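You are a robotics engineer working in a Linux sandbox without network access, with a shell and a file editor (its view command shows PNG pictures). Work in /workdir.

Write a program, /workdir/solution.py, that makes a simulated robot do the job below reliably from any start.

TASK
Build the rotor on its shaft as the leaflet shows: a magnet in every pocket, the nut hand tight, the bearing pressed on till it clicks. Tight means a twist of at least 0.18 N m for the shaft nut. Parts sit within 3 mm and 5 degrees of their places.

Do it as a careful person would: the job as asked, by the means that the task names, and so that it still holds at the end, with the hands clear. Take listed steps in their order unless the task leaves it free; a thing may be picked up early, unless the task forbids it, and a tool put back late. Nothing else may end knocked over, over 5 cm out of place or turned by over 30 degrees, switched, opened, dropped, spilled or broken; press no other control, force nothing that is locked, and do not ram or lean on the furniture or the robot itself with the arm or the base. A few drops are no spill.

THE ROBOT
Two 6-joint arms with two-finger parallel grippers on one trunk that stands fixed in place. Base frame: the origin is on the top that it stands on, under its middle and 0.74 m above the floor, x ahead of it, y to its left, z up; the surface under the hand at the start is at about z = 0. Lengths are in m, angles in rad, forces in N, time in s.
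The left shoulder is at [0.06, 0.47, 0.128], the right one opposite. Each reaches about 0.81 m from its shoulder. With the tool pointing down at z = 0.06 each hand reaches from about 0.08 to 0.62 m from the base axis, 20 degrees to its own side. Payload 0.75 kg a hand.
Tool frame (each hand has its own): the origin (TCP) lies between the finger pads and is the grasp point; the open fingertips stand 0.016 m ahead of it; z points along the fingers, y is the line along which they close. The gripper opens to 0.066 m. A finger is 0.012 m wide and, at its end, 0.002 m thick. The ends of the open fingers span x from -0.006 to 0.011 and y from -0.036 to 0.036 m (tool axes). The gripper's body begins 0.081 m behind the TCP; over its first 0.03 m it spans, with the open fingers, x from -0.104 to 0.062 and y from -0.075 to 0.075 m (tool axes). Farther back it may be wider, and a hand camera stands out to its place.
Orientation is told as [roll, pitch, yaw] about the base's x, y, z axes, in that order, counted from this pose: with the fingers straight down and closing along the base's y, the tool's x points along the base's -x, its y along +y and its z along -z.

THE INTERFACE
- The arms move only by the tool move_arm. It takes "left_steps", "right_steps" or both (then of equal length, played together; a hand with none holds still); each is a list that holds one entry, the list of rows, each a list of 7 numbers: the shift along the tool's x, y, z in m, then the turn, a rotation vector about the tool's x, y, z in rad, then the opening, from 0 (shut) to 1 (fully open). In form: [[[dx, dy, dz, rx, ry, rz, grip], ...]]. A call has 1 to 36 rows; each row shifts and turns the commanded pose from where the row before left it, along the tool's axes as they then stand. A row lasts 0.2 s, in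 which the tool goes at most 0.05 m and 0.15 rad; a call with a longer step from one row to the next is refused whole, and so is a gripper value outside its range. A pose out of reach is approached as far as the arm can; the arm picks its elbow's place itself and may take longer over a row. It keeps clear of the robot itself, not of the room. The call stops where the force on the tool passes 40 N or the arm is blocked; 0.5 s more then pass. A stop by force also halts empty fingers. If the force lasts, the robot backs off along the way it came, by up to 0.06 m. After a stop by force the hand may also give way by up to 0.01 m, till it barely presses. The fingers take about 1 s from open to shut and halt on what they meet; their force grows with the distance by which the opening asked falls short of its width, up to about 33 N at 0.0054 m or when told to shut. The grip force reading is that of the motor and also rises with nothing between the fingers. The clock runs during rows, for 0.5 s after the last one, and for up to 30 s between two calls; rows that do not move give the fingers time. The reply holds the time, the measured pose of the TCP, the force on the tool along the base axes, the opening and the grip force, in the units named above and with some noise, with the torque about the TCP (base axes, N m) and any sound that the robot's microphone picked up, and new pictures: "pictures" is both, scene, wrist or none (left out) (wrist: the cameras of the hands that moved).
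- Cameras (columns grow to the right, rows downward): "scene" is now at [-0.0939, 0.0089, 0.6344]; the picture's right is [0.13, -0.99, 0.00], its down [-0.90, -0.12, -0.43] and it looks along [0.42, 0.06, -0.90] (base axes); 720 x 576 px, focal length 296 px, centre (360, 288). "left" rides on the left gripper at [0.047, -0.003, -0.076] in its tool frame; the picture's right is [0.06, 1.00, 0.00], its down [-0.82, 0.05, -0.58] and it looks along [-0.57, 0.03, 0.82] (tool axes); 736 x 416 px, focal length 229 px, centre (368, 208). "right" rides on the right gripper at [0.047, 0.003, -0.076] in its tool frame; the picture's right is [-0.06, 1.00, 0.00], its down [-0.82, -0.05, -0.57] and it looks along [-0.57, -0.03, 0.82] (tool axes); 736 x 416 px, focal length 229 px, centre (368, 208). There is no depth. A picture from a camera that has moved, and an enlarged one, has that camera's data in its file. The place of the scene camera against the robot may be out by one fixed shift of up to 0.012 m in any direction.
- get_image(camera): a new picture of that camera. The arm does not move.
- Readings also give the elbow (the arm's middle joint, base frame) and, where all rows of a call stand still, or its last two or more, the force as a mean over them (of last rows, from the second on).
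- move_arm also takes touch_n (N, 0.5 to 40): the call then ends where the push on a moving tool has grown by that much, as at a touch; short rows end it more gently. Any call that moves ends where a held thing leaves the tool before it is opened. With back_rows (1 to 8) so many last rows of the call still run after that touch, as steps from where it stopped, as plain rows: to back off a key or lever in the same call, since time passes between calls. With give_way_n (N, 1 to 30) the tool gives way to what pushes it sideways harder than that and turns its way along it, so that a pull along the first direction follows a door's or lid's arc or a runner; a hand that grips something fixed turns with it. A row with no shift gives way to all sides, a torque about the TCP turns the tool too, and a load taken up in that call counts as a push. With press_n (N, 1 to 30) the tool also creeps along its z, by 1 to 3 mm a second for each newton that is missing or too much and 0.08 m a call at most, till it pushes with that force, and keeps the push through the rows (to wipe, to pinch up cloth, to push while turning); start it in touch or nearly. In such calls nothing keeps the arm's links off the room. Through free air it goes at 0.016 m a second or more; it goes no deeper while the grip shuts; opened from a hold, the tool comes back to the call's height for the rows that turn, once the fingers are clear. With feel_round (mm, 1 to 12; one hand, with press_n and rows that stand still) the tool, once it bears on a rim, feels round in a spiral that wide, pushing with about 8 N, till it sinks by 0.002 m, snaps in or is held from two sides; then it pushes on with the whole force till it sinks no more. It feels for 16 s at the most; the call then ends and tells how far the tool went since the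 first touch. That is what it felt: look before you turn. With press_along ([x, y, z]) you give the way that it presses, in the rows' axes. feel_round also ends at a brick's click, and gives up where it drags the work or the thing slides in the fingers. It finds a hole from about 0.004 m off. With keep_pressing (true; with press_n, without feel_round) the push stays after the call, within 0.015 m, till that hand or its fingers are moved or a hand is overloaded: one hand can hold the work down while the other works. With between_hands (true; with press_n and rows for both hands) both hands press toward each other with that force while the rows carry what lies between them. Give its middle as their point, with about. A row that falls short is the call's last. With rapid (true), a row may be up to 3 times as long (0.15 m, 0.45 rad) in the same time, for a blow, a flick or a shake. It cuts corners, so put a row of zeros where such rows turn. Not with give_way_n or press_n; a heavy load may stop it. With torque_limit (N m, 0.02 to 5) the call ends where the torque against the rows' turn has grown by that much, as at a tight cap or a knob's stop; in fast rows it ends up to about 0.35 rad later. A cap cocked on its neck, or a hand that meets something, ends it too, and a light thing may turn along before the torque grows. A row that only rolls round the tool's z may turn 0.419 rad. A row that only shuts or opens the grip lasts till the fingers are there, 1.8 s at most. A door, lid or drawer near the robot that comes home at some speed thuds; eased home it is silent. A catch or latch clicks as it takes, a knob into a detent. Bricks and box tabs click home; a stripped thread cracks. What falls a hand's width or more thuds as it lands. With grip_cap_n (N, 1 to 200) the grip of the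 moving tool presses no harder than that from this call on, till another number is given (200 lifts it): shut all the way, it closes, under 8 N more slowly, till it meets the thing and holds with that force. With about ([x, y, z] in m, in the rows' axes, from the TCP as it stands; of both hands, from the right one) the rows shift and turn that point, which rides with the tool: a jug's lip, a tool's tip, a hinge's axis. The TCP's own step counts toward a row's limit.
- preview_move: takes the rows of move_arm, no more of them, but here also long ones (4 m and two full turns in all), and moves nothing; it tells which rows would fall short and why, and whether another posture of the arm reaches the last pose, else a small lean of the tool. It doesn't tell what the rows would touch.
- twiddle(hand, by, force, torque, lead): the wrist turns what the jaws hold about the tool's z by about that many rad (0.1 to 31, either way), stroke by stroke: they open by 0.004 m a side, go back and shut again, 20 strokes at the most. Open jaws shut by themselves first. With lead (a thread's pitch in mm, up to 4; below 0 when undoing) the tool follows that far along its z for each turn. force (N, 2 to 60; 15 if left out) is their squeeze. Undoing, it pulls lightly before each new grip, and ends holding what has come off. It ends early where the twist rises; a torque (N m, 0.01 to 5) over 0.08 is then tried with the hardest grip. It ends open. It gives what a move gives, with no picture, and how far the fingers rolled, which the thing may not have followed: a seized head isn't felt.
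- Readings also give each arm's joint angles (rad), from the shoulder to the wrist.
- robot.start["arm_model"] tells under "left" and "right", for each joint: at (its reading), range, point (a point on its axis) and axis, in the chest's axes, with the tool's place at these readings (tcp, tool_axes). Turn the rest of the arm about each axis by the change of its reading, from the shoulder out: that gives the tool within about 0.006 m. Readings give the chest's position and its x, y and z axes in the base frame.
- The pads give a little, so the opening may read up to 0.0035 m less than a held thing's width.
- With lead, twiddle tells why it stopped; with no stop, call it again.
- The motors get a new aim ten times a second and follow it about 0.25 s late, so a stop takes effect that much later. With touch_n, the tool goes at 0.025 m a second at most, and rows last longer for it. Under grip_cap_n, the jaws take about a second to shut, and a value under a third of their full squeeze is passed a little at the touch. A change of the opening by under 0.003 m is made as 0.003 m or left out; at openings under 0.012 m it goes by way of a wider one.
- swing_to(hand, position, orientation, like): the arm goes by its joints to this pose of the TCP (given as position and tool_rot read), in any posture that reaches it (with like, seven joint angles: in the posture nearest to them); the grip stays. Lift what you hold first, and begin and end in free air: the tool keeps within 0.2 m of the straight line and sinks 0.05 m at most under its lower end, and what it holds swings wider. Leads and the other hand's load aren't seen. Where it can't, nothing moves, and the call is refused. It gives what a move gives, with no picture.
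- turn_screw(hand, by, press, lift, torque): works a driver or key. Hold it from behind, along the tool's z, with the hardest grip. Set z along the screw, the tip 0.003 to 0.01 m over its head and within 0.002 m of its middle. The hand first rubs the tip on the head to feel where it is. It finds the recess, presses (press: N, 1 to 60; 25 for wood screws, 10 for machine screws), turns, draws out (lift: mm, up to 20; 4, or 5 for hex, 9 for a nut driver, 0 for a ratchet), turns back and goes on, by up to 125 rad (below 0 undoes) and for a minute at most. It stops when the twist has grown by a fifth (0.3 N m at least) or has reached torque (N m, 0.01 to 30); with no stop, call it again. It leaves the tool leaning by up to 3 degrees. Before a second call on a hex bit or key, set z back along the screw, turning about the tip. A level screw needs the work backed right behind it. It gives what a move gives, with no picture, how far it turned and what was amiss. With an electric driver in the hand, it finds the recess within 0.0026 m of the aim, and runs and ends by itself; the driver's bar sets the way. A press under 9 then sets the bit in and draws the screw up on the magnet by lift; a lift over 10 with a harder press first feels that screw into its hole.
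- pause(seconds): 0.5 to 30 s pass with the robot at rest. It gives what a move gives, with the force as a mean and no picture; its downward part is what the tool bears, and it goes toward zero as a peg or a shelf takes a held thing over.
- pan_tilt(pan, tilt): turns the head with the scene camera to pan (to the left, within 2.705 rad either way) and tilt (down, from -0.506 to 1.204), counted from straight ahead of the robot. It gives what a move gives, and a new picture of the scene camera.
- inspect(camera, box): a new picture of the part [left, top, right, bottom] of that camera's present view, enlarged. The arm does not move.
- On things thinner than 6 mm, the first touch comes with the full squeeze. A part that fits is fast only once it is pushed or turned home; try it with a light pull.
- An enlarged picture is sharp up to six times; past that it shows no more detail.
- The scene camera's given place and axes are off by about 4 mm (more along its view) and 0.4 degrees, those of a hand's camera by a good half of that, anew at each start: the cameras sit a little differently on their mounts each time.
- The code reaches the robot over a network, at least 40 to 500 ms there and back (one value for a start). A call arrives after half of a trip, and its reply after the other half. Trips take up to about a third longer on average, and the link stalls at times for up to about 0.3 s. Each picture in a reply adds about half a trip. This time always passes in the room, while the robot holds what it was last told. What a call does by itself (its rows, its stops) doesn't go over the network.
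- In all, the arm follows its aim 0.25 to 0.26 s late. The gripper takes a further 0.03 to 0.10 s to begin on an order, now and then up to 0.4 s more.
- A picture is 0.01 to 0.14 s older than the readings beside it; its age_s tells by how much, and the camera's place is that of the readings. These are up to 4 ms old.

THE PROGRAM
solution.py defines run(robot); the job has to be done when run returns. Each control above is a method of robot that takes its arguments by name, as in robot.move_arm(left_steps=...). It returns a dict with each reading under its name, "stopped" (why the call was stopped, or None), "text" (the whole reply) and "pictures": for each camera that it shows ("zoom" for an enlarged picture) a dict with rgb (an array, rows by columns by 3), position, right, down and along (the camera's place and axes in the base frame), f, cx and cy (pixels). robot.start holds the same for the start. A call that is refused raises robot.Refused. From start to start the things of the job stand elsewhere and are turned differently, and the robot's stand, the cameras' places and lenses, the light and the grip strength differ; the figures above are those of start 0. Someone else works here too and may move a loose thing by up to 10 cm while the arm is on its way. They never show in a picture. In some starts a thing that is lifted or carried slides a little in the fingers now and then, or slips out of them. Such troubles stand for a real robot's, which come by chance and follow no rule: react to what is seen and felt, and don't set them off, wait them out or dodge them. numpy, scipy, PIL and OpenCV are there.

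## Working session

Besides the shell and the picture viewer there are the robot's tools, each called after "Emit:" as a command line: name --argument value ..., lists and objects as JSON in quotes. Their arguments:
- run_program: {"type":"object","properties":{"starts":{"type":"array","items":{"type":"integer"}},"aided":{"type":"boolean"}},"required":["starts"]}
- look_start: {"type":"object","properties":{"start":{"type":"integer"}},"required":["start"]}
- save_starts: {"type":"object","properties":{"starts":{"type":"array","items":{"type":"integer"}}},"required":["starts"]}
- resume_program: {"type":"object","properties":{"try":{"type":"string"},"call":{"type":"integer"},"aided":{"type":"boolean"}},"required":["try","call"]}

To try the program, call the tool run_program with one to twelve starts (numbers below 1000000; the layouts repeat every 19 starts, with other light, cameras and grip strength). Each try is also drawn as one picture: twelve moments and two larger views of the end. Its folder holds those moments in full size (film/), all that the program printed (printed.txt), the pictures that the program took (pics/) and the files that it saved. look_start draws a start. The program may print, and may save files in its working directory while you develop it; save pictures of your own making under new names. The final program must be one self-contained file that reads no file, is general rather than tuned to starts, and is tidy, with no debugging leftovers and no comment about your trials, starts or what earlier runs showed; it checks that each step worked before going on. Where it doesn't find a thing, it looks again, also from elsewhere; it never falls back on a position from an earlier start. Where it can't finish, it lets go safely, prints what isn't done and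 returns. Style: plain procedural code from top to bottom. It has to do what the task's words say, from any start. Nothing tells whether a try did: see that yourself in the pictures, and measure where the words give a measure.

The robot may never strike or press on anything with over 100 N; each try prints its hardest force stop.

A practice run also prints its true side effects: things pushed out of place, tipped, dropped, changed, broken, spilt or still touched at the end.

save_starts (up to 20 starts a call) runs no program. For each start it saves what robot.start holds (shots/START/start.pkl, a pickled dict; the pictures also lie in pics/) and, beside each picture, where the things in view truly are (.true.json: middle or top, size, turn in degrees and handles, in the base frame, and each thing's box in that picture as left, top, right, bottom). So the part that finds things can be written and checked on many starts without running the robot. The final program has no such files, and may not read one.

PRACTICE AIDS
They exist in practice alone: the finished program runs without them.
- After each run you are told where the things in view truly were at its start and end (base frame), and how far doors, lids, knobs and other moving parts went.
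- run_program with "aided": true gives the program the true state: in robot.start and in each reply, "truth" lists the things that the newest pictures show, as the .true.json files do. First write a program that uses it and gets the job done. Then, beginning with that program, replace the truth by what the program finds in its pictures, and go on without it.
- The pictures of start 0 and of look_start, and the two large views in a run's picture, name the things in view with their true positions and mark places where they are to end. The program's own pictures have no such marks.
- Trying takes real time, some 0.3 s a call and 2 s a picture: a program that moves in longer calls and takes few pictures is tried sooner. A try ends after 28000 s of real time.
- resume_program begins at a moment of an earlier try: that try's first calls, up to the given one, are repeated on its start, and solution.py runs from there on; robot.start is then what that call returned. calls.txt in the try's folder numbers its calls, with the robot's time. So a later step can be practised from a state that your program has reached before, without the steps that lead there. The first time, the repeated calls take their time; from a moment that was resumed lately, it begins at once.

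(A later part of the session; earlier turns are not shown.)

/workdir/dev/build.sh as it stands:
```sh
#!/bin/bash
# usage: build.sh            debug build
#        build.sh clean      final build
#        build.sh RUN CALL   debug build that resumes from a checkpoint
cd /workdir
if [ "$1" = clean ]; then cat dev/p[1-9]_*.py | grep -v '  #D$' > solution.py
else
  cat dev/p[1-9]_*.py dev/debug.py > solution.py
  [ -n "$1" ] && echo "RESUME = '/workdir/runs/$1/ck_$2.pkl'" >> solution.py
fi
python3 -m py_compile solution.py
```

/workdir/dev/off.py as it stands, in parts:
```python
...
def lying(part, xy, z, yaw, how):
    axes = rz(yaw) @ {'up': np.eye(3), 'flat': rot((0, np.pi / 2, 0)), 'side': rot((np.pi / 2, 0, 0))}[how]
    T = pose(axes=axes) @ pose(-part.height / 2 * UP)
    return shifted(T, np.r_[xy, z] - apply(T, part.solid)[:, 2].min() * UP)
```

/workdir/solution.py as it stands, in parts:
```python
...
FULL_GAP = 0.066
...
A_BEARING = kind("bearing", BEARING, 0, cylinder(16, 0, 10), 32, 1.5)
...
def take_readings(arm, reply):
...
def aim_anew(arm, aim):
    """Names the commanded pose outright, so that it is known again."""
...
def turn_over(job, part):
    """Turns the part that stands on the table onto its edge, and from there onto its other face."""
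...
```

```bash
cd /workdir; cat dev/p4_arm.py
```

```text
# ---------------------------------------------------------------- the arms
# The motors' readings are off by an angle at each joint. "Read" poses are in the robot's terms,
# all others are true ones. Each joint trails its command, by a lag that is learnt for either way.

FRICTION = np.array([3, 10, 5, 3, 4, 4]) * 1e-3
LOADED = np.array([8, 57, 50, 30, 23, 15]) * 1e-3  # the most that a load adds to the lag
FINEST = np.array([0.8, 3, 1.2, 1.5, 1.5, 4]) * 1e-3  # a joint isn't asked to turn by less
STIFFNESS = np.array([150, 200, 170, 60, 80, 7])  # N m for each rad of lag


def read_pose(reply, name):
    axes = Rotation.from_euler("xyz", reply[name + "_tool_rot"]).as_matrix() @ FINGERS_DOWN
    return pose(reply[name + "_position"], axes)


def make_arm(robot, name):
    model, chest = robot.start["arm_model"][name], np.array(robot.start["chest position"])
    used = [k for k, axis in enumerate(model["axis"]) if any(axis)]
    axes, points, at, limits = (np.array(model[key], float)[used] for key in ("axis", "point", "at", "range"))
    if axes[5] @ model["tool_axes"][2] < 0:  # the last joint is to count about the tool's z
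        axes[5], at[5] = -axes[5], -at[5]
    home = pose(model["tcp"] + chest, Rotation.from_matrix(np.transpose(model["tool_axes"])).as_matrix())
    arm = SimpleNamespace(robot=robot, name=name, side=1 if name == "left" else -1,
                          axes=unit(axes), points=points + chest, at=at, limits=limits, home=home,
                          offsets=np.zeros(6), shift=np.zeros(3), lag=np.array([-FRICTION, FRICTION]),
                          aim=read_pose(robot.start, name), opening=FULL_GAP, barred=[], clicked=False)
    arm.lens = robot.start["pictures"][name]
    arm.mount = inv(arm.aim) @ camera_pose(arm.lens)
    take_readings(arm, robot.start)
    return arm


def forward(arm, joints):
    """The tool's pose at these joint angles, and how it is nudged by a turn of each joint."""
    T, axes, points = np.eye(4), [], []
    for axis, point, R in zip(arm.axes, arm.points, rot(arm.axes * (joints - arm.at)[:, None])):
        axes.append(T[:3, :3] @ axis)
        points.append(apply(T, point))
        T = T @ pose(point - R @ point, R)
    T = T @ arm.home
    return T, np.c_[np.cross(axes, T[:3, 3] - np.array(points)), axes].T


def bearing(arm, T):
    x, y, _ = apply(T, (0, 0, -WRIST)) - arm.points[1]
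    return np.arctan2(y, x)


def roll(arm, T):
    """About the last joint's angle for this pose."""
    turn = heading(T @ inv(arm.home)) - bearing(arm, T) + bearing(arm, arm.home)
    return wrap(arm.at[5] - turn)


def inverse(arm, T):
    """The joint angles that bring the tool to this pose, or as near as they can."""
    joints = np.r_[arm.at[:5], roll(arm, T)]
    joints[0] += arm.axes[0, 2] * (bearing(arm, T) - bearing(arm, arm.home))
    for _ in range(20):
        here, J = forward(arm, joints)
        step = np.linalg.solve(J.T @ J + 1e-6 * np.eye(6), J.T @ difference(T, here))
        joints += step * min(1, 0.4 / max(np.abs(step).max(), 1e-9))
        if np.abs(step).max() < 1e-5:
            break
    return wrap(joints)


def joints_for(arm, T):
    """What the joints read when the tool truly is at this pose."""
    return wrap(inverse(arm, shifted(T, -arm.shift)) - arm.offsets)


def true_pose(arm, joints):
    return shifted(forward(arm, joints + arm.offsets)[0], arm.shift)


def take_readings(arm, reply):
    arm.reply = reply
    arm.read = read_pose(reply, arm.name)
    arm.joints = inverse(arm, arm.read)
    arm.tool = true_pose(arm, arm.joints)
    arm.gap = reply[arm.name + "_finger_gap"]
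    arm.clicked |= bool(re.search("heard:.*(snap|click)", reply["text"]))


def force_on(arm):
    return arm.reply.get(arm.name + "_mean force", arm.reply[arm.name + "_wrist_force"])


def command(arm, aims, rest=2, **options):
    """Takes the commanded pose through the given read poses, a row for each, and then rests.
    Rows are rounded as the robot takes them, so that the commanded pose stays known."""
    steps = []
    for aim in aims:
        whole = inv(arm.aim) @ aim
        for left in range(int(max(norm(whole[:3, 3]) / 0.049, norm(rotvec(whole)) / 0.147)) + 1, 0, -1):
            whole = inv(arm.aim) @ aim
            steps.append(np.r_[np.round(whole[:3, 3] / left, 4), np.round(rotvec(whole) / left, 3)])
            arm.aim = arm.aim @ pose(steps[-1][:3], rot(steps[-1][3:]))
    rows = [[*map(float, step), float(np.clip(arm.opening / FULL_GAP, 0, 1))] for step in steps + [np.zeros(6)] * rest]
    for k in range(0, len(rows), 36):
        reply = arm.robot.move_arm(**{arm.name + "_steps": [rows[k:k + 36]]}, **options)
        take_readings(arm, reply)
        if reply["stopped"]:
            arm.aim = arm.read
            if arm.opening == 0 and "left the tool" in reply["text"]:
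                raise Slipped
            return False
        if "as far as the arm can" in reply["text"]:
            arm.aim = forward(arm, arm.joints + arm.lag.mean(0))[0]
            return False
    return True


def line(arm, A, B, stride):
    """Poses on the straight way from A to B. The tool turns the way that its last joint allows."""
    turn = wrap(bearing(arm, B) - bearing(arm, A)) - joints_for(arm, B)[5] + joints_for(arm, A)[5]
    swing = rotvec(rz(-turn) @ B[:3, :3] @ A[:3, :3].T)
    shift = B[:3, 3] - A[:3, 3]
    count = int(max(norm(shift) / stride, (abs(turn) + norm(swing)) / 0.125)) + 1
    shares = np.arange(1, count + 1) / count
    return [pose(A[:3, 3] + s * shift, rz(s * turn) @ rot(s * swing) @ A[:3, :3]) for s in shares]


def hand_pose(position, yaw):
    """The tool with its fingers straight down. At yaw 0 its camera is on the side of -x."""
    return pose(position, rz(yaw) @ FINGERS_DOWN)


def aim_anew(arm, aim):
    """Names the commanded pose outright, so that it is known again."""
    angles = Rotation.from_matrix(aim[:3, :3] @ FINGERS_DOWN).as_euler("xyz")
    posture = [*map(float, arm.reply[arm.name + "_joint angles"])]
    reply = arm.robot.swing_to(hand=arm.name, position=aim[:3, 3].tolist(), orientation=angles.tolist(), like=posture)
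    take_readings(arm, reply)
    arm.aim = arm.read if reply["stopped"] else aim


def learn_lag(arm, goal, sense):
    """Learns from how far the joints, last turned in this sense, have stayed short of the goal. A joint that
    trails in free air by more than any lag explains shows that the commanded pose is not where it was thought."""
    rates = np.where(np.array([[-1], [1]]) == sense, 0.8, 0.3 * np.abs(sense))
    arm.lag += rates * np.clip(goal - arm.joints, -0.03, 0.03)
    half = np.clip(np.diff(arm.lag, axis=0)[0] / 2, 0.3 * FRICTION, 2.5 * FRICTION)
    arm.lag = np.clip(arm.lag.mean(0), -LOADED, LOADED) + [-half, half]
    trail = inverse(arm, arm.aim) - arm.joints
    lost = np.abs(trail) > LOADED + 3.5 * FRICTION
    if lost.any() and arm.tool[2, 3] > CRUISE - 0.02:
        log('RESYNC', arm.name, (trail / MM).round(), lost, xyh(arm.tool), (arm.lag.mean(0) / MM).round())  #D
        with suppress(arm.robot.Refused):
            aim_anew(arm, forward(arm, arm.joints + np.where(lost, sense * FRICTION, trail))[0])
            arm.lag = np.where(lost, [-FRICTION, FRICTION], arm.lag)
            log('  anew', ((inverse(arm, arm.aim) - arm.joints) / MM).round(), xyh(arm.tool))  #D


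def drive(arm, path, rest=2, learn=True, **options):
    """Takes the joints through a path of readings, kept off their ends, with each command ahead by the joint's lag."""
    path = np.clip(path, *(arm.limits + (0.06, -0.06)).T)
    aims, reached, sense = [], arm.joints, np.zeros(6)
    for joints in path:
        going = np.abs(joints - reached) > FINEST
        sense, reached = np.where(going, np.sign(joints - reached), sense), np.where(going, joints, reached)
        aims.append(forward(arm, joints + arm.lag.mean(0) + sense * np.diff(arm.lag, axis=0)[0] / 2)[0])
    done = command(arm, aims, rest, **options)
    if done and learn:
        learn_lag(arm, path[-1], sense)
    return done


def move(arm, T, stride=0.035, **options):
    return drive(arm, [joints_for(arm, P) for P in line(arm, arm.tool, T, stride)], **options)


def settle(arm, T, slack, tries=8):
    """Brings the tool to within slack of the pose: sideways (mm), in height (mm), in turn (degrees)."""
    weights = 1 / (np.repeat(slack, (2, 1, 3)) * np.repeat([MM, DEG], 3))
    for _ in range(tries):
        miss = difference(T, arm.tool) * weights
        if max(norm(miss[:2]), abs(miss[2]), norm(miss[3:])) < 1:
            return True
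        J = forward(arm, arm.joints + arm.offsets)[1] * weights[:, None]
        step = np.linalg.solve(J.T @ J + np.diag((0.025 / FINEST) ** 2), J.T @ miss)
        for _ in range(2):
            free = np.abs(step) > FINEST
            step = np.linalg.solve((J * free).T @ (J * free) + np.diag((0.025 / FINEST) ** 2), (J * free).T @ miss)
        if not drive(arm, [arm.joints + step]):
            break
    return False


def glide(arm, T, slack):
    """On to the pose along its z in short steps, each of which corrects the one before.
    Tells whether the way was free."""
    rise = (arm.tool[:3, 3] - T[:3, 3]) @ -T[:3, 2]
    for left in np.linspace(rise, 0, max(1, round(rise / 0.0045)) + 1)[1:]:
        step, lag = shifted(T, -left * T[:3, 2]), arm.lag.copy()
        done = move(arm, step)
        state(arm, 'glide', step)  #D
        short, force = (step[:3, 3] - arm.tool[:3, 3]) @ T[:3, 2], force_on(arm)[2]
        if arm.reply["stopped"] or (short > 0.002 and force > 12) or (short > 0.005 and (force > 7 or not done)):
            arm.lag = lag
            return False
    if slack:
        settle(arm, T, (slack, 1.5, 0.8), 4)
    return True


def touch_down(arm, T, way, beyond):
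    """Nears the pose along the way in short steps, till the tool bears on something or is that far beyond.
    Tells whether it bears."""
    if move(arm, shifted(T, -0.012 * way), 0.005):
        settle(arm, shifted(T, -0.012 * way), (1.2, 2, 1), 4)
    free = min(force_on(arm)[2], 1)
    for depth in np.arange(-0.009, beyond, 0.003):
        if arm.reply["stopped"]:
            return True
        step = shifted(T, depth * way)
        move(arm, step, 0.003, learn=False, rest=3)
        state(arm, 'touch', step)  #D
        if force_on(arm)[2] - free > (4 if depth > -0.004 else 8):
            return True
    return False


def push(arm, T, force):
    """Stays at the pose and bears down with that force."""
    joints = joints_for(arm, T)
    return drive(arm, [joints - force * forward(arm, joints + arm.offsets)[1][2] / STIFFNESS], rest=3, learn=False)


def relax(arm):
    """Takes the strain off the arm, whether or not it still holds anything."""
    with suppress(Slipped):
        drive(arm, [arm.joints], learn=False)


def spare_reach(arm, T):
    return STRETCH - norm(apply(T, (0, 0, -WRIST)) - arm.shift - arm.points[1])


def within_reach(arm, T):
    """The pose, drawn toward the shoulder if need be."""
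    while spare_reach(arm, T) < 0.005:
        T = shifted(T, rz(bearing(arm, T)) @ (-0.003, 0, 0))
    return T


def at_height(T, z):
    return shifted(T, (z - T[2, 3]) * UP)


def is_tilted(T):
    """Whether the fingers are far from pointing straight down."""
    return np.pi - lean(T) > 12 * DEG


def is_at(arm, T, slack):
    return norm(difference(T, arm.tool) * np.repeat((1, 0.1), 3)) < slack


def cross(arm, T):
    """Through free air to the pose: on a straight line or, with tilted fingers, by an even turn of all joints."""
    if not is_tilted(arm.tool) and not is_tilted(T):
        return move(arm, T)
    goal = joints_for(arm, T)
    count = int(np.abs(goal - arm.joints).max() / 0.07) + 2
    return drive(arm, list(np.linspace(arm.joints, goal, count)[1:]))


def gets_to(arm, T):
    """Up, across and down to the pose. After a stop it tries again from higher up, and by way of
    the open middle where the robot's own body is in the way. Tells whether the hand got there."""
    for height in CRUISE + 0.035 * (is_tilted(arm.tool) or is_tilted(T)) + np.array([0, 0.025, 0.05]):
        if "robot's body" in arm.reply["text"] and arm.tool[2, 3] > 0.15:
            command(arm, [shifted(arm.read, 0.04 * unit(arm.read[:3, 3] * (1, 1, 0) + (0.05, 0, 0)) + 0.015 * UP)])
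            cross(arm, hand_pose((0.24, 0.15 * arm.side, 0.21), 0))
        start, end = (within_reach(arm, at_height(P, max(height, P[2, 3]))) for P in (arm.tool, T))
        if arm.tool[2, 3] < height - 0.01 and not move(arm, start, 0.02, rest=0, learn=False) and arm.reply["stopped"]:
            continue
        if not cross(arm, end) and (arm.reply["stopped"] or not is_at(arm, end, 0.03)):
            continue
        if norm(end[:3, 3] - T[:3, 3]) < 0.001 or move(arm, T, 0.02):
            return True
        if not arm.reply["stopped"]:
            return is_at(arm, T, 0.012)
    if arm.reply["stopped"]:
        raise Trouble("something is in the %s hand's way" % arm.name)
    return False


def travel(arm, T):
    if not gets_to(arm, T):
        raise Trouble("the %s arm does not reach far enough" % arm.name)


def park(arm):
    place = hand_pose((0.27, 0.44 * arm.side, 0.22), 0)
    if norm(arm.tool[:3, 3] - place[:3, 3]) > 0.04:
        travel(arm, place)


def set_opening(arm, gap):
    arm.opening = gap
    with suppress(Slipped):
        command(arm, [], rest=3)
```

```bash
cd /workdir; ls runs/054_start1035 | grep ck_; ls runs/054_start1024 | grep ck_; dev/build.sh 054_start1035 556; cat >> solution.py <<'EOF'
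HOOK = '''
for a in job.arms:
    take_readings(a, robot.start); a.opening = FULL_GAP; a.aim = a.read; aim_anew(a, a.read)
job.lying['bearing'] = []
'''
EOF
python3 -m py_compile solution.py; sed -n 530,540p runs/053_start1035/calls.txt
```

```text
ck_176.pkl
ck_209.pkl
ck_242.pkl
ck_291.pkl
ck_30.pkl
ck_322.pkl
ck_356.pkl
ck_389.pkl
ck_431.pkl
ck_465.pkl
ck_556.pkl
ck_632.pkl
ck_81.pkl
ck_164.pkl
ck_213.pkl
ck_252.pkl
ck_30.pkl
ck_301.pkl
ck_345.pkl
ck_391.pkl
ck_428.pkl
ck_465.pkl
ck_572.pkl
ck_659.pkl
ck_72.pkl
ck_725.pkl
530 893.2 s move_arm
531 895.0 s move_arm
532 896.9 s move_arm
533 898.4 s move_arm
534 899.4 s move_arm
535 903.3 s move_arm
536 904.2 s swing_to
537 905.3 s pan_tilt
538 905.5 s get_image
539 905.8 s inspect
540 906.0 s inspect
```

Emit:
resume_program --try "053_start1035" --call 537 --aided true

```text
start 1035: the program ran to its end; ended at 1403 s after 273 calls; force stops 0; side effects: none; picture: runs/060_start1035/film.png
truly, at the start (base frame, m): lamination stack middle [0.207, 0.169, 0.016], turned 51.0 degrees; brass end disc middle [0.115, 0.092, 0.017], turned -120.0 degrees; brass end disc middle [0.115, 0.188, 0.017], turned -40.0 degrees; magnet blank middle [0.122, -0.19, 0.02], turned -90.0 degrees; magnet blank middle [0.122, -0.24, 0.02], turned -90.0 degrees; magnet blank middle [0.122, -0.29, 0.02], turned -90.0 degrees; magnet blank middle [0.178, -0.19, 0.02], turned -90.0 degrees; magnet blank middle [0.178, -0.24, 0.02], turned -90.0 degrees; magnet blank middle [0.178, -0.29, 0.02], turned -90.0 degrees; shaft nut middle [0.259, -0.305, 0.005], turned -159.0 degrees; rotor bearing middle [0.217, 0.019, 0.005], turned 178.0 degrees; rotor leaflet middle [0.412, -0.137, 0.133], turned -83.0 degrees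; clipboard middle [0.415, 0.41, 0.009], turned -95.0 degrees
truly, at the end (base frame, m): lamination stack middle [0.15, -0.05, 0.066], turned -92.0 degrees; brass end disc middle [0.15, -0.05, 0.085], turned -92.0 degrees; rotor bearing middle [0.15, -0.05, 0.104], turned -80.0 degrees; clipboard middle [0.415, 0.41, 0.009], turned -95.0 degrees; rotor leaflet middle [0.412, -0.137, 0.133], turned -83.0 degrees
The bearing is home, with a click.
```

```bash
cd /workdir; grep -E 'SLIPPED|fetch|put at|look_for|>>|=====|TROUBLE|RESYNC|push|again|lying|on shaft' runs/060_start1035/log.txt | cut -c1-220
```

```text
[558   907s] ===== bearing checkpoint 558
[567   923s] look_for bearing [158.21 -46.91   0.  ] 0.025 0.03 [165.8 -53.2   7.3  10.8  35.9] [169. -52.  11.] TRUE [200  22   5] -27.0 tilt 180
[586   952s] look_for bearing [211.08  25.55   0.  ] 0.025 0.92 [210.   24.2   0.1 130.    0.5] [210.  24.   5.] TRUE [200  22   5] -27.0 tilt 180
[590   960s] lying bearing 0.97 [210.   24.3  -0.3  -0.    0. ] TRUE [200  22   5] -27.0 tilt 180
[593   964s] lying bearing 0.99 [210.2  24.1  -0.4   0.    0.1] TRUE [200  22   5] -27.0 tilt 180
[615   993s] on shaft bearing 0.95 1.00 [158.7 -47.5  98.7 179.4   0.1] TRUE [150 -50 104] -15.0 tilt 179
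[625  1007s]    push 6 z 125.3 [-0.1 -0.1 -1.3 -0.2 -0.1 -0. ] F [-0.54, -1.21, 14.27] gap 14.8
[626  1008s]    push 10 z 125.3 [-0.1 -0.1 -1.3 -0.2 -0.1 -0. ] F [-0.29, 0.65, 17.98] gap 14.8
[627  1010s]    push 14 z 125.3 [-0.1 -0.1 -1.3 -0.2 -0.1 -0. ] F [-0.31, 0.25, 22.38] gap 14.8
[628  1011s]    push 18 z 125.2 [ 0.  -0.1 -1.4 -0.2  0.1 -0.1] F [0.28, 2.1, 29.28] gap 14.8
[629  1013s]    push 22 z 125.2 [-0.1 -0.1 -1.4 -0.2 -0.1  0. ] F [0.01, 1.72, 34.43] gap 14.8
[642  1030s]    push 6 z 125.3 [ 0.3 -2.  -1.3 -0.5 -0.2 -0.1] F [-0.3, -0.88, 11.17] gap 14.8
[643  1031s]    push 10 z 125.2 [ 0.3 -2.  -1.4 -0.5 -0.2 -0.1] F [-0.08, -0.84, 17.86] gap 14.8
[644  1033s]    push 14 z 125.2 [ 0.3 -2.  -1.4 -0.4 -0.2 -0.1] F [-0.07, -1.83, 22.94] gap 14.8
[645  1034s]    push 18 z 125.2 [ 0.4 -2.  -1.4 -0.5 -0.1 -0.1] F [-0.02, -0.63, 27.69] gap 14.8
[646  1036s]    push 22 z 125.2 [ 0.4 -2.1 -1.4 -0.5 -0.1 -0.1] F [0.75, 0.49, 35.92] gap 14.8
[656  1049s] look_for bearing [158.21 -46.91 100.3 ] 0.009 0.93 [ 158.5  -47.4   98.8 -140.     0.3] [159. -47. 104.] TRUE [150 -50 104] -15.0 tilt 180
[656  1049s] fetch right 0.056 [162.  -46.8 115.2   0.  180. ] 44.0 True [   0.     0.     0.  -140.     0.3]
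[660  1058s] again 0.98 [ 0.4 -0.3 -0.4 -0.1 -0.9 -0. ] TRUE [150 -50 104] -15.0 tilt 180
[663  1061s] again 0.96 [-0.1  0.2  0.2 -0.  -0.8 -0. ] TRUE [150 -50 104] -15.0 tilt 180
[674  1080s]    >> move_arm ['stopped in row 5 (right hand): the held thing left the tool; the commanded pose is now the measured one']
[674  1080s] SLIPPED in fetch [161.4 -46.8 131.3 103.2 179.7]
[684  1096s] look_for bearing [158.21 -46.91 100.3 ] 0.009 0.66 [ 158.5  -47.4   98.9 -130.     0.2] [159. -47. 104.] TRUE [150 -50 104] -11.0 tilt 180
[684  1096s] fetch right 0.056 [160.8 -44.8 115.4   0.  180. ] 44.0 True [   0.     0.     0.  -130.     0.2]
[688  1103s] again 1.01 [ 0.4 -0.1 -0.4  0.6 -1.1  0. ] TRUE [150 -50 104] -11.0 tilt 180
[690  1105s] again 0.96 [-0.   0.3 -0.   0.8 -1.1 -0. ] TRUE [150 -50 104] -11.0 tilt 180
[702  1124s] put at [226.2  94.1  10.   22.4 179.5] [224.   96.    0.1 140.    0.2]
[712  1146s] fetch left 0.046 [213.2  99.9  13.8 160.  140. ] 43.9 True [ 0.  0.  0.  0. 90.]
[720  1165s] again 0.69 [-0.5  2.3 -0.5 -0.6 -0.   0. ] TRUE [214  97   5] -101.0 tilt 180
[723  1168s] again 0.71 [ 0.1  0.  -0.4  1.   0.  -0. ] TRUE [214  97   5] -101.0 tilt 180
[734  1186s] put at [216.9 113.9  28.1  40.9 129.9] [ 220.2  116.8   15.9 -120.    90. ]
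[748  1233s] fetch left 0.051 [231.  124.2  21.6  39.8 140. ] 43.9 True [   0.     0.     0.  -120.9    0. ]
[753  1244s] again 0.94 [-1.   1.5 -1.1  0.2 -0.2 -0. ] TRUE [214 117  16] 130.0 tilt 90
[756  1248s] again 0.90 [-0.1 -0.1  0.2  0.1 -0.1 -0.1] TRUE [214 117  16] 130.0 tilt 90
[767  1265s] put at [ 200.3   96.8    9.3 -110.7  130.3] [200.   96.    0.   89.1   0. ]
[782  1333s] lying bearing 0.95 [199.3  94.9   0.1   0.    0. ] TRUE [190  93   5] -30.0
[785  1337s] lying bearing 0.99 [199.3  94.9   0.1   0.    0. ] TRUE [190  93   5] -30.0
[811  1372s] on shaft bearing 0.96 0.98 [158.1 -48.  100.5 179.4   0.1] TRUE [150 -50 105] -80.0
[822  1387s]    push 6 z 125.2 [-0.1 -0.3 -1.4 -0.2  0.1 -0. ] F [-0.29, 0.37, 14.83] gap 14.6
[823  1389s]    push 10 z 125.2 [-0.2 -0.1 -1.4 -0.2  0.1 -0. ] F [0.37, -3.28, 18.8] gap 14.6
[824  1390s]    >> move_arm ['heard: snap']
[824  1390s]    push 14 z 124.2 [-0.3 -0.1 -2.4 -0.2  0.1 -0.1] F [0.42, -5.16, 23.97] gap 14.6
```

View /workdir/runs/060_start1035/film.png

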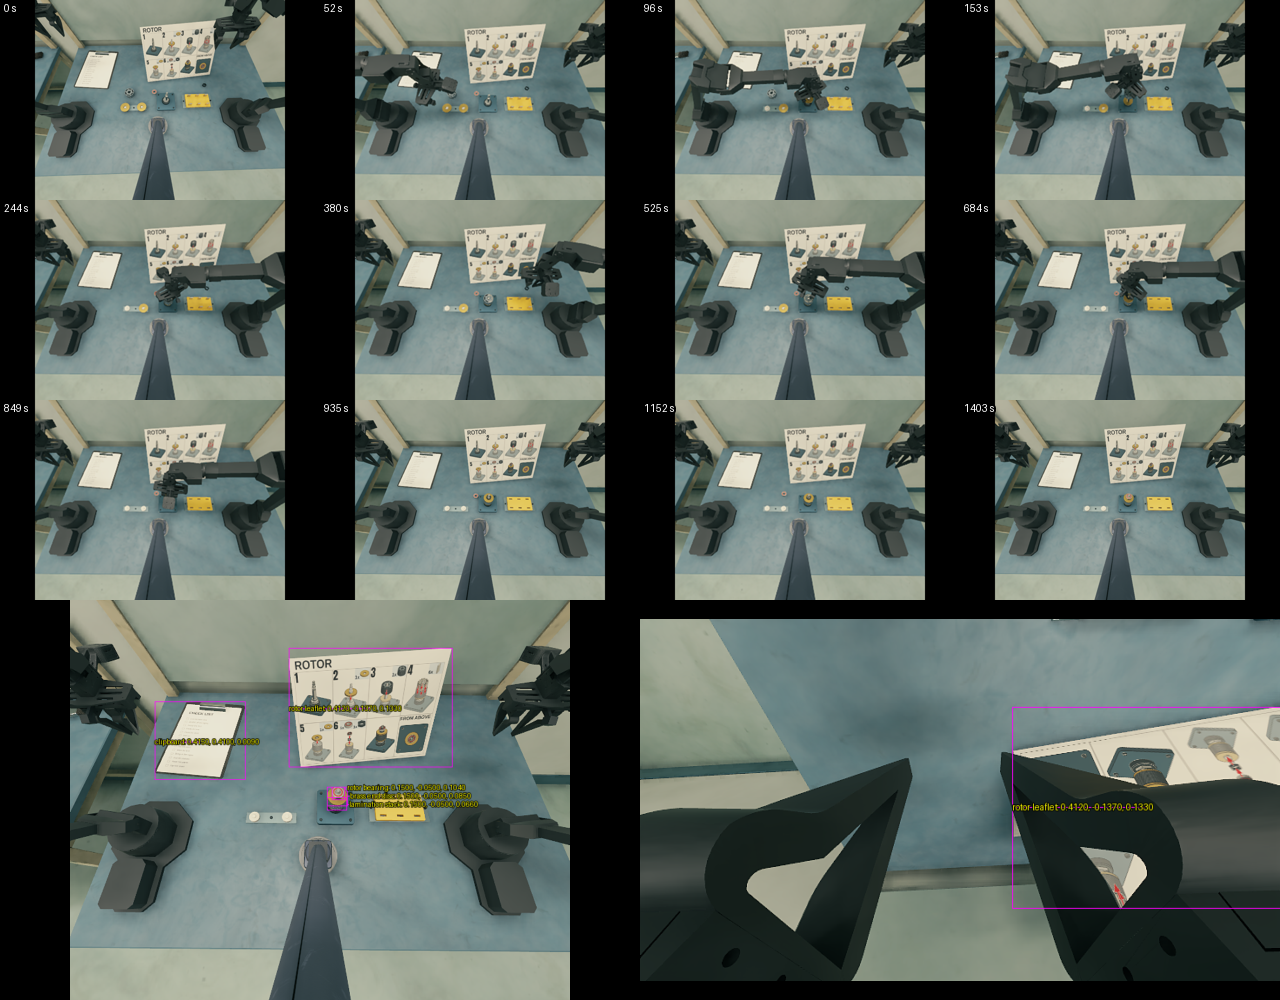

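```bash
cd /workdir; dev/build.sh 054_start1024 391; cat >> solution.py <<'EOF'
HOOK = '''
for a in job.arms:
    take_readings(a, robot.start); a.opening = FULL_GAP; a.aim = a.read; aim_anew(a, a.read)
job.lying['magnet'] = []
'''
EOF
python3 -m py_compile solution.py; grep -n pan_tilt runs/053_start1024/calls.txt | head -30; grep '=====' runs/054_start1024/log.txt
```

```text
3:3 7.5 s pan_tilt
216:216 332.7 s pan_tilt
349:349 575.9 s pan_tilt
408:408 690.8 s pan_tilt
531:531 947.5 s pan_tilt
684:684 1264.9 s pan_tilt
980:980 1799.5 s pan_tilt
1165:1165 2192.9 s pan_tilt
1204:1204 2265.4 s pan_tilt
1265:1265 2391.2 s pan_tilt
1441:1441 2770.3 s pan_tilt
1490:1490 2858.8 s pan_tilt
[ 30    47s] ===== first disc checkpoint 30
[ 72   112s] ===== stack checkpoint 72
[164   255s] ===== magnet 1 checkpoint 164
[213   333s] ===== magnet 2 checkpoint 213
[252   392s] ===== magnet 3 checkpoint 252
[301   466s] ===== magnet 4 checkpoint 301
[345   529s] ===== magnet 5 checkpoint 345
[391   600s] ===== magnet 6 checkpoint 391
[428   656s] ===== second disc checkpoint 428
[465   711s] ===== nut checkpoint 465
[572   869s] ===== tightening the nut checkpoint 572
[659  1106s] ===== bearing checkpoint 659
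[725  1219s] ===== pressing the bearing checkpoint 725
```

Emit:
resume_program --try "053_start1024" --call 1165 --aided true

```text
start 1024: the program ran to its end; ended at 3010 s after 420 calls; force stops 0; side effects: none; picture: runs/061_start1024/film.png
truly, at the start (base frame, m): lamination stack middle [0.284, 0.265, 0.016], turned 147.0 degrees; brass end disc middle [0.165, 0.142, 0.017], turned -120.0 degrees; brass end disc middle [0.165, 0.238, 0.017], turned -40.0 degrees; magnet blank middle [0.172, -0.14, 0.02], turned -90.0 degrees; magnet blank middle [0.172, -0.19, 0.02], turned -90.0 degrees; magnet blank middle [0.172, -0.24, 0.02], turned -90.0 degrees; magnet blank middle [0.228, -0.14, 0.02], turned -90.0 degrees; magnet blank middle [0.228, -0.19, 0.02], turned -90.0 degrees; magnet blank middle [0.228, -0.24, 0.02], turned -90.0 degrees; shaft nut middle [0.272, 0.032, 0.005], turned 125.0 degrees; rotor bearing middle [0.019, -0.109, 0.005], turned -141.0 degrees; rotor leaflet middle [0.449, -0.125, 0.133], turned -97.0 degrees
truly, at the end (base frame, m): lamination stack middle [0.2, 0.0, 0.066], turned -90.0 degrees; brass end disc middle [0.2, 0.0, 0.085], turned -92.0 degrees; brass end disc middle [0.2, 0.0, 0.047], turned -91.0 degrees; magnet blank middle [0.2, -0.021, 0.066], turned -1.0 degrees; magnet blank middle [0.182, 0.01, 0.066], turned -120.0 degrees; magnet blank middle [0.218, 0.01, 0.066], turned -61.0 degrees; shaft nut middle [0.2, 0.0, 0.092], turned 44.0 degrees; rotor bearing middle [0.2, 0.0, 0.104], turned 70.0 degrees; clipboard middle [0.465, 0.46, 0.009], turned -95.0 degrees; rotor leaflet middle [0.449, -0.125, 0.133], turned -97.0 degrees
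The nut is tightened with 0.34 N m.
The bearing is home, with a click.
```

```bash
cd /workdir; grep -E 'SLIPPED|fetch|put at|look_for|>>|=====|TROUBLE|RESYNC|again' runs/061_start1024/log.txt | cut -c1-220
```

```text
[393  2195s] ===== magnet 6 checkpoint 393
[402  2209s] look_for magnet [204.68   1.87   0.  ] 0.025 0.22 [201.3 -14.8  11.7 -20.1  89.7] [216. -21.  12.] TRUE [206 -38  15] -110.0 tilt 90
[421  2237s] look_for magnet [204.68   1.87   0.  ] 0.025 0.28 [201.4 -15.6  12.9 148.7  90.6] [216. -21.  13.] TRUE [206 -38  15] -110.0 tilt 90
[431  2256s] look_for magnet [210.59 -38.18   0.  ] 0.025 0.73 [194.2 -31.6  16.7 -18.6  88.6] [209. -37.  17.] TRUE [206 -38  15] -110.0 tilt 90
[431  2256s] fetch right 0.007 [208.8 -40.1  32.3  83.7 157. ] 42.5 False [  0.    0.    0.  -18.6  88.6]
[436  2273s] again 0.95 [ 0.3  0.1 -1.2 -0.1  0.8 -0.3] TRUE [206 -38  15] -110.0 tilt 90
[438  2275s] again 0.93 [-0.1  0.5 -0.4 -0.2  1.2 -0.1] TRUE [206 -38  15] -110.0 tilt 90
[450  2293s] put at [106.5 -97.9  19.6 143.7 157.1] [  91.5 -106.     2.9   41.4   88.6]
[472  2351s] look_for magnet [105.25 -94.38   0.  ] 0.025 0.86 [  92.8 -103.8    3.3   57.4   89. ] [102. -91.   4.] TRUE [ 99 -93   3] -36.0 tilt 90
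[472  2351s] fetch right 0.034 [  94.5 -101.7   13.9 -126.5  140. ] 29.3 True [   0.     0.     0.  -122.5  179.9]
[477  2366s] again 0.37 [ 0.1  0.6 -1.9 -2.8 -0.3  0.6] TRUE [ 99 -93   3] -36.0 tilt 90
[480  2370s] again 0.48 [-0.6  1.  -2.6  0.2 -1.9  0.4] TRUE [ 99 -93   3] -36.0 tilt 90
[489  2384s] put at [117.7 -82.1  31.1 143.5 128.7] [104.  -72.   32.  147.5 179.9]
[537  2471s] ===== second disc checkpoint 537
[575  2537s] ===== nut checkpoint 575
[589  2555s] put at [103.5  72.   16.3 -61.6 179.9] [104.  72.   0.   0.   0.]
[634  2623s] ===== tightening the nut checkpoint 634
[709  2843s]    >> move_arm ['stopped in row 20 (left hand): the torque grew by the amount asked; the commanded pose is now the measured one']
[725  2867s] ===== bearing checkpoint 725
[745  2902s] put at [ 82.9 -96.4  17.9  48.9 179.9] [ 80. -96.   0.  90.   0.]
[806  3001s]    >> move_arm ['heard: snap']
```

Emit:
resume_program --try "053_start1024" --call 1204 --aided true

```text
start 1024: the program ran to its end; ended at 3080 s after 420 calls; force stops 0; side effects: none; picture: runs/062_start1024/film.png
truly, at the start (base frame, m): lamination stack middle [0.284, 0.265, 0.016], turned 147.0 degrees; brass end disc middle [0.165, 0.142, 0.017], turned -120.0 degrees; brass end disc middle [0.165, 0.238, 0.017], turned -40.0 degrees; magnet blank middle [0.172, -0.14, 0.02], turned -90.0 degrees; magnet blank middle [0.172, -0.19, 0.02], turned -90.0 degrees; magnet blank middle [0.172, -0.24, 0.02], turned -90.0 degrees; magnet blank middle [0.228, -0.14, 0.02], turned -90.0 degrees; magnet blank middle [0.228, -0.19, 0.02], turned -90.0 degrees; magnet blank middle [0.228, -0.24, 0.02], turned -90.0 degrees; shaft nut middle [0.272, 0.032, 0.005], turned 125.0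 degrees; rotor bearing middle [0.019, -0.109, 0.005], turned -141.0 degrees; rotor leaflet middle [0.449, -0.125, 0.133], turned -97.0 degrees
truly, at the end (base frame, m): lamination stack middle [0.2, 0.0, 0.066], turned -90.0 degrees; brass end disc middle [0.2, 0.0, 0.085], turned -92.0 degrees; brass end disc middle [0.2, 0.0, 0.047], turned -91.0 degrees; shaft nut middle [0.2, 0.0, 0.092], turned 29.0 degrees; rotor bearing middle [0.2, 0.0, 0.104], turned -32.0 degrees; clipboard middle [0.465, 0.46, 0.009], turned -95.0 degrees; rotor leaflet middle [0.449, -0.125, 0.133], turned -97.0 degrees
The nut is tightened with 0.38 N m.
The bearing is home, with a click.
```

```bash
cd /workdir; grep -E 'SLIPPED|fetch|put at|look_for|>>|=====|TROUBLE|RESYNC|again' runs/062_start1024/log.txt | cut -c1-220; for r in runs/052_*; do echo $r $(grep '===== bearing' $r/log.txt); done
```

```text
[393  2267s] ===== magnet 6 checkpoint 393
[402  2282s] look_for magnet [204.68   1.87   0.  ] 0.025 0.23 [201.2 -15.8  16.3 -20.2  90. ] [216. -21.  16.] TRUE [206 -38  15] -110.0 tilt 90
[421  2311s] look_for magnet [204.68   1.87   0.  ] 0.025 0.27 [201.7 -14.9  13.8 -20.4  89.5] [217. -21.  14.] TRUE [206 -38  15] -110.0 tilt 90
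[431  2332s] look_for magnet [210.89 -38.26   0.  ] 0.025 0.82 [224.1 -42.6  16.  -23.1  90. ] [209. -37.  16.] TRUE [206 -38  15] -110.0 tilt 90
[431  2332s] fetch right 0.007 [208.9 -39.8  31.8  84.2 157. ] 42.4 False [  0.    0.    0.  161.5  90. ]
[436  2351s] again 0.95 [ 0.1  0.4 -1.1  0.6  0.4  0.2] TRUE [206 -38  15] -110.0 tilt 90
[439  2354s] again 0.92 [ 0.1 -0.1  0.1 -0.  -0.  -0.2] TRUE [206 -38  15] -110.0 tilt 90
[450  2372s] put at [105.7 -97.2  19.4 143.7 157.2] [  91.6 -106.1    2.8 -138.5   90. ]
[473  2428s] look_for magnet [104.46 -93.64   0.  ] 0.025 0.86 [  92.  -102.7    3.    57.3   89.2] [102. -90.   3.] TRUE [ 98 -92   3] -37.0 tilt 90
[473  2428s] fetch right 0.035 [  93.6 -100.6   13.7 -126.9  140. ] 29.4 True [   0.     0.     0.  -122.6  179.9]
[478  2443s] again 0.70 [-1.4  0.   0.3 -1.9 -0.4  0.7] TRUE [ 98 -92   3] -37.0 tilt 90
[480  2446s] again 0.40 [ 1.5  0.8 -3.6 -0.9 -0.9  0.1] TRUE [ 98 -92   3] -37.0 tilt 90
[489  2460s] put at [117.  -82.1  31.6 141.8 129.5] [104.  -72.   32.  147.4 179.9]
[539  2550s] ===== second disc checkpoint 539
[541  2556s] RESYNC right [-20.   1. -19.   3.  -5. -26.] [ True False False False False False] [ 263.  -436.6  223.6   25.2  178.8] [ -8.  -3. -11.   0.  -6. -15.]
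[578  2608s] ===== nut checkpoint 578
[594  2630s] put at [103.8  72.   17.7 -78.3 179.8] [104.  72.   0.   0.   0.]
[648  2710s] ===== tightening the nut checkpoint 648
[722  2927s]    >> move_arm ['stopped in row 25 (left hand): the torque grew by the amount asked; the commanded pose is now the measured one']
[737  2950s] ===== bearing checkpoint 737
[753  2980s] put at [  83.9  -96.6   16.8 -133.6  179.9] [ 80. -96.   0.  90.   0.]
[806  3071s]    >> move_arm ['heard: snap']
runs/052_start122 [512 1109s] ===== bearing checkpoint 512
runs/052_start123 [512 969s] ===== bearing checkpoint 512
runs/052_start124 [690 1104s] ===== bearing checkpoint 690
runs/052_start125 [509 906s] ===== bearing checkpoint 509
runs/052_start126 [528 828s] ===== bearing checkpoint 528
runs/052_start127 [475 765s] ===== bearing checkpoint 475
runs/052_start128 [585 1100s] ===== bearing checkpoint 585
runs/052_start129 [488 788s] ===== bearing checkpoint 488
runs/052_start130 [578 1118s] ===== bearing checkpoint 578
runs/052_start131 [590 1075s] ===== bearing checkpoint 590
runs/052_start132 [703 1276s] ===== bearing checkpoint 703
runs/052_start133 [514 922s] ===== bearing checkpoint 514
```

```bash
cd /workdir; dev/build.sh 052_start122 512; cat >> solution.py <<'EOF'
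HOOK = '''
turn_over(job, A_BEARING)
'''
EOF
python3 -m py_compile solution.py
```

```text
(no output)
```

Emit:
resume_program --try "052_start122" --call 512 --aided true

```text
start 122: the program ran to its end; ended at 1895 s after 323 calls; force stops 0; side effects: none; picture: runs/063_start122/film.png
truly, at the start (base frame, m): lamination stack middle [0.316, 0.062, 0.016], turned 76.0 degrees; brass end disc middle [0.165, 0.092, 0.017], turned -120.0 degrees; brass end disc middle [0.165, 0.188, 0.017], turned -40.0 degrees; magnet blank middle [0.172, -0.19, 0.02], turned -90.0 degrees; magnet blank middle [0.172, -0.24, 0.02], turned -90.0 degrees; magnet blank middle [0.172, -0.29, 0.02], turned -90.0 degrees; magnet blank middle [0.228, -0.19, 0.02], turned -90.0 degrees; magnet blank middle [0.228, -0.24, 0.02], turned -90.0 degrees; magnet blank middle [0.228, -0.29, 0.02], turned -90.0 degrees; shaft nut middle [0.282, -0.114, 0.005], turned -85.0 degrees; rotor bearing middle [0.28, -0.017, 0.005], turned 103.0 degrees; clipboard middle [0.465, 0.41, 0.009], turned -95.0 degrees; rotor leaflet middle [0.477, -0.124, 0.133], turned -88.0 degrees
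truly, at the end (base frame, m): lamination stack middle [0.2, -0.05, 0.066], turned -89.0 degrees; brass end disc middle [0.2, -0.05, 0.085], turned -89.0 degrees; brass end disc middle [0.2, -0.05, 0.047], turned -88.0 degrees; rotor bearing middle [0.2, -0.05, 0.104], turned -97.0 degrees; clipboard middle [0.465, 0.41, 0.009], turned -95.0 degrees; rotor leaflet middle [0.477, -0.124, 0.133], turned -88.0 degrees
The bearing is home, with a click.
```

```bash
cd /workdir; grep -E 'SLIPPED|fetch|put at|look_for|>>|=====|TROUBLE|RESYNC|again|lying' runs/063_start122/log.txt | cut -c1-200;  dev/build.sh 052_start125 509; cat >> solution.py <<'EOF'
HOOK = '''
turn_over(job, A_BEARING)
'''
EOF
```

```text
[512     0s] fetch right 0.019 [272.2 -19.   17.8 150.  157. ] 39.0 False [  0.    0.    0.  158.2 179.9]
[517  1128s] again 0.28 [-5.2  3.4 -1.8  1.   1.2 -0. ] TRUE [280 -17   5] 103.0
[520  1132s] again 0.49 [-4.1  2.5  1.9 -0.5  0.1  0. ] TRUE [280 -17   5] 103.0
[532  1156s] put at [249.   47.4  17.8 150.1 156.7] [248.   48.   10.  158.2 179.9]
[546  1188s] fetch left 0.046 [252.6  60.7  13.7  69.8 140. ] 43.9 True [  0.    0.    0.  -39.9  89.6]
[548  1198s] RESYNC right [ 18. -32.  13. -24.   5.  43.] [False False False False False  True] [ 272.  -441.1  217.5  128.7  178.5] [  8. -20.  15. -12.  -3.  15.]
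[554  1212s] again 0.63 [ 5.2 -2.6  2.1 -1.1  0.1  0. ] TRUE [261  48   5] 103.0
[556  1215s] again 0.69 [-0.9  0.4 -0.1  0.4 -0.5 -0. ] TRUE [261  48   5] 103.0
[568  1239s] put at [216.7  94.7  26.   10.4 129.9] [219.1  95.1  15.9 -99.9  89.6]
[582  1290s] fetch left 0.040 [233.3  96.9  21.6  10.  140. ] 43.9 True [  0.    0.    0.  -99.9   0.3]
[587  1304s] again 0.96 [ 1.1  5.4 -0.8 -0.1  0.8  0.1] TRUE [233 102  16] 101.0 tilt 90
[590  1308s] again 0.94 [ 0.1  0.1  0.2 -0.1  0.5  0.2] TRUE [233 102  16] 101.0 tilt 90
[601  1331s] put at [ 248.5   73.3   12.2 -110.6  129.8] [248.   72.    0.1 140.1   0.3]
[612  1363s] ===== bearing checkpoint 612
[616  1373s] lying bearing 0.92 [248.7  71.5   0.2   0.    0. ] TRUE [256  73   5] 18.0 tilt 180
[622  1383s] lying bearing 0.98 [248.6  71.9  -0.3   0.    0. ] TRUE [256  73   5] 18.0 tilt 180
[690  1510s] look_for bearing [191.71 -50.93 100.3 ] 0.009 0.92 [ 191.5  -51.3   98.4 -170.     0.4] [191. -51. 103.] TRUE [200 -50 104] -43.0 tilt 180
[690  1510s] fetch right 0.056 [188.8 -53.5 114.8   0.  180. ] 44.0 True [   0.     0.     0.  -170.     0.4]
[694  1523s] again 0.99 [-0.1  0.3 -0.1 -0.8  0.9  0. ] TRUE [200 -50 104] -43.0 tilt 180
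[696  1526s] again 0.96 [ 0.2  0.1  0.4 -0.6  0.7  0. ] TRUE [200 -50 104] -43.0 tilt 180
[708  1550s] put at [ 82.7 -73.   11.1 128.  179.7] [ 80.  -72.    0.1 -50.    0.4]
[718  1580s] fetch right 0.033 [ 74.7 -78.7  17.7  49.9 133. ] 43.9 True [  0.    0.    0.  -30.1  90. ]
[723  1593s] again 0.36 [ 2.7  3.9  0.2 -0.5 -0.1  0. ] 
[725  1596s] again 0.59 [-2.6 -4.5 -1.6 -0.4 -0.4 -0. ] 
[735  1616s] put at [  -5.4 -149.    25.3 -158.7  136.8] [   3.3 -145.7   15.9  119.9   90. ]
[749  1686s] fetch right 0.047 [  11.3 -139.2   25.6 -159.6  133. ] 43.9 True [  0.    0.    0.  121.3   0.4]
[754  1698s] again 0.99 [-1.8 -3.  -0.5  0.1 -0.4  0.2] TRUE [  15 -144   16] -69.0 tilt 90
[756  1701s] again 0.95 [ 0.6  0.4 -0.3  0.1 -0.4  0.1] TRUE [  15 -144   16] -69.0 tilt 90
[767  1724s] put at [ 84.3  71.3   6.1  -9.3 137.4] [ 80.   72.    0.1 -88.7   0.4]
[783  1800s] lying bearing 1.00 [81.4 74.1 -0.8  0.   0. ] TRUE [88 74  5] 153.0
[790  1812s] lying bearing 1.00 [81.2 73.8 -1.   0.   0.1] TRUE [88 74  5] 153.0
[829  1882s]    >> move_arm ['heard: snap']
[834  1894s] RESYNC right [-19.  -7. -23.   4.   7. -10.] [ True False False False False False] [ 266.5 -436.8  222.8   12.1  178.7] [ -8.  -5. -11.   2.   0.  -5.]
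```

Emit:
resume_program --try "052_start125" --call 509 --aided true

```text
start 125: the program ran to its end; ended at 1548 s after 305 calls; force stops 0; side effects: none; picture: runs/064_start125/film.png
truly, at the start (base frame, m): lamination stack middle [0.322, 0.172, 0.016], turned 25.0 degrees; brass end disc middle [0.213, 0.141, 0.017], turned -123.0 degrees; brass end disc middle [0.215, 0.238, 0.017], turned -40.0 degrees; magnet blank middle [0.222, -0.14, 0.02], turned -90.0 degrees; magnet blank middle [0.222, -0.19, 0.02], turned -90.0 degrees; magnet blank middle [0.222, -0.24, 0.02], turned -90.0 degrees; magnet blank middle [0.278, -0.14, 0.02], turned -90.0 degrees; magnet blank middle [0.278, -0.19, 0.02], turned -90.0 degrees; magnet blank middle [0.278, -0.24, 0.02], turned -90.0 degrees; shaft nut middle [0.411, -0.149, 0.005], turned 109.0 degrees; rotor bearing middle [0.058, -0.182, 0.005], turned 168.0 degrees; rotor leaflet middle [0.558, 0.004, 0.133], turned -89.0 degrees
truly, at the end (base frame, m): lamination stack middle [0.25, 0.0, 0.066], turned -93.0 degrees; brass end disc middle [0.25, 0.0, 0.085], turned -88.0 degrees; brass end disc middle [0.25, 0.0, 0.047], turned -90.0 degrees; magnet blank middle [0.232, -0.01, 0.066], turned -62.0 degrees; magnet blank middle [0.268, -0.011, 0.066], turned 58.0 degrees; magnet blank middle [0.251, 0.021, 0.066], turned -2.0 degrees; magnet blank middle [0.25, -0.021, 0.066], turned -1.0 degrees; magnet blank middle [0.268, 0.01, 0.066], turned -62.0 degrees; magnet blank middle [0.233, 0.011, 0.066], turned -123.0 degrees; shaft nut middle [0.25, 0.0, 0.092], turned -18.0 degrees; rotor bearing middle [0.25, 0.0, 0.104], turned 176.0 degrees; clipboard middle [0.515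, 0.46, 0.009], turned -95.0 degrees
The bearing is home, with a click.
```

```bash
cd /workdir; grep -E 'SLIPPED|fetch|put at|look_for|>>|=====|TROUBLE|RESYNC|again|lying' runs/064_start125/log.txt | cut -c1-200
```

```text
[509     0s] fetch right 0.045 [  71.8 -196.1   12.4  -50.   140. ] 43.9 True [ 0.   0.   0.  80.  90.1]
[511   916s] RESYNC right [ 31.  -7.   6.  -4. -29.  51.] [ True False False False False  True] [  97.8 -226.5  215.4  -51.9  139.2] [  8.   1.  -6.  -0. -10.  14.]
[517   924s] again 0.63 [ 1.   0.   1.8  1.2  0.6 -0. ] TRUE [  58 -182    5] 168.0
[520   928s] again 0.65 [ 1.  -0.9  1.3 -0.7 -0.4 -0. ] TRUE [  58 -182    5] 168.0
[533   948s] put at [  73.2 -125.5   26.1   38.7  130.2] [  76.2 -123.2   16.   170.    90.1]
[547   991s] fetch left 0.048 [  83.6 -114.7   25.6 -139.4  133. ] 43.9 True [  0.    0.    0.  170.5   0.5]
[553  1009s] again 0.99 [ 1.1  3.1 -1.3  0.3 -0.4  0.8] TRUE [  72 -108   16] -49.0 tilt 90
[555  1011s] again 0.91 [ 0.   0.2 -0.1  0.5 -0.6  0.8] TRUE [  72 -108   16] -49.0 tilt 90
[566  1029s] put at [128.9  90.9   6.1 -79.3 137.3] [ 128.    96.     0.1 -129.5    0.5]
[576  1083s] ===== bearing checkpoint 576
[580  1091s] lying bearing 0.94 [127.3  95.7  -0.4  -0.    0. ] TRUE [121 101   5] 64.0 tilt 180
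[586  1098s] lying bearing 0.97 [127.5  95.8  -0.5   0.    0. ] TRUE [121 101   5] 64.0 tilt 180
[661  1205s] look_for bearing [256.34  -5.83 100.3 ] 0.009 0.93 [256.6  -5.9  98.4 180.    0.5] [257.  -6. 103.] TRUE [250   0 104] 154.0 tilt 180
[661  1205s] fetch left 0.056 [259.8  -7.1 114.7   0.  180. ] 43.9 True [  0.    0.    0.  180.    0.5]
[665  1212s] again 0.99 [ 0.2  0.3 -0.   0.  -0.6  0. ] TRUE [250   0 104] 154.0 tilt 180
[667  1214s] again 0.96 [ 0.2  0.2 -0.2 -0.  -0.6  0. ] TRUE [250   0 104] 154.0 tilt 180
[678  1233s] put at [ 126.5  -52.2   13.9 -102.7  179.8] [128.  -48.    0.1  90.    0.5]
[692  1260s] fetch right 0.045 [132.4 -56.5  17.8 120.  133. ] 44.0 True [  0.   0.   0. -30.  90.]
[699  1279s] again 0.41 [-1.2  5.4 -0.2  0.3 -0.6 -0. ] TRUE [120 -43   5] 63.0 tilt 180
[701  1282s] again 0.54 [ 2.  -6.1 -0.7  0.2 -0.6  0. ] TRUE [120 -43   5] 63.0 tilt 180
[712  1299s] put at [  92.1 -127.    25.  -150.6  136.9] [  99.7 -122.5   16.    60.    90. ]
[726  1360s] fetch left 0.039 [ 110.3 -116.1   25.6 -150.3  133. ] 44.0 True [ 0.   0.   0.  59.8  0.5]
[734  1382s] again 0.96 [-2.6  3.9 -0.9  0.1 -0.2  1.3] TRUE [  95 -108   16] 121.0 tilt 90
[736  1384s] again 0.89 [ 0.5  0.4 -0.   0.4 -0.7  1.3] TRUE [  95 -108   16] 121.0 tilt 90
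[748  1403s] put at [128.   41.    5.  -90.2 137.3] [128.   48.    0.1 119.8   0.5]
[764  1472s] lying bearing 0.96 [130.   48.3  -1.3   0.    0. ] TRUE [122  54   5] 136.0
[767  1476s] lying bearing 1.00 [130.5  48.1  -1.4  -0.    0.1] TRUE [122  54   5] 136.0
[809  1539s]    >> move_arm ['heard: snap']
```

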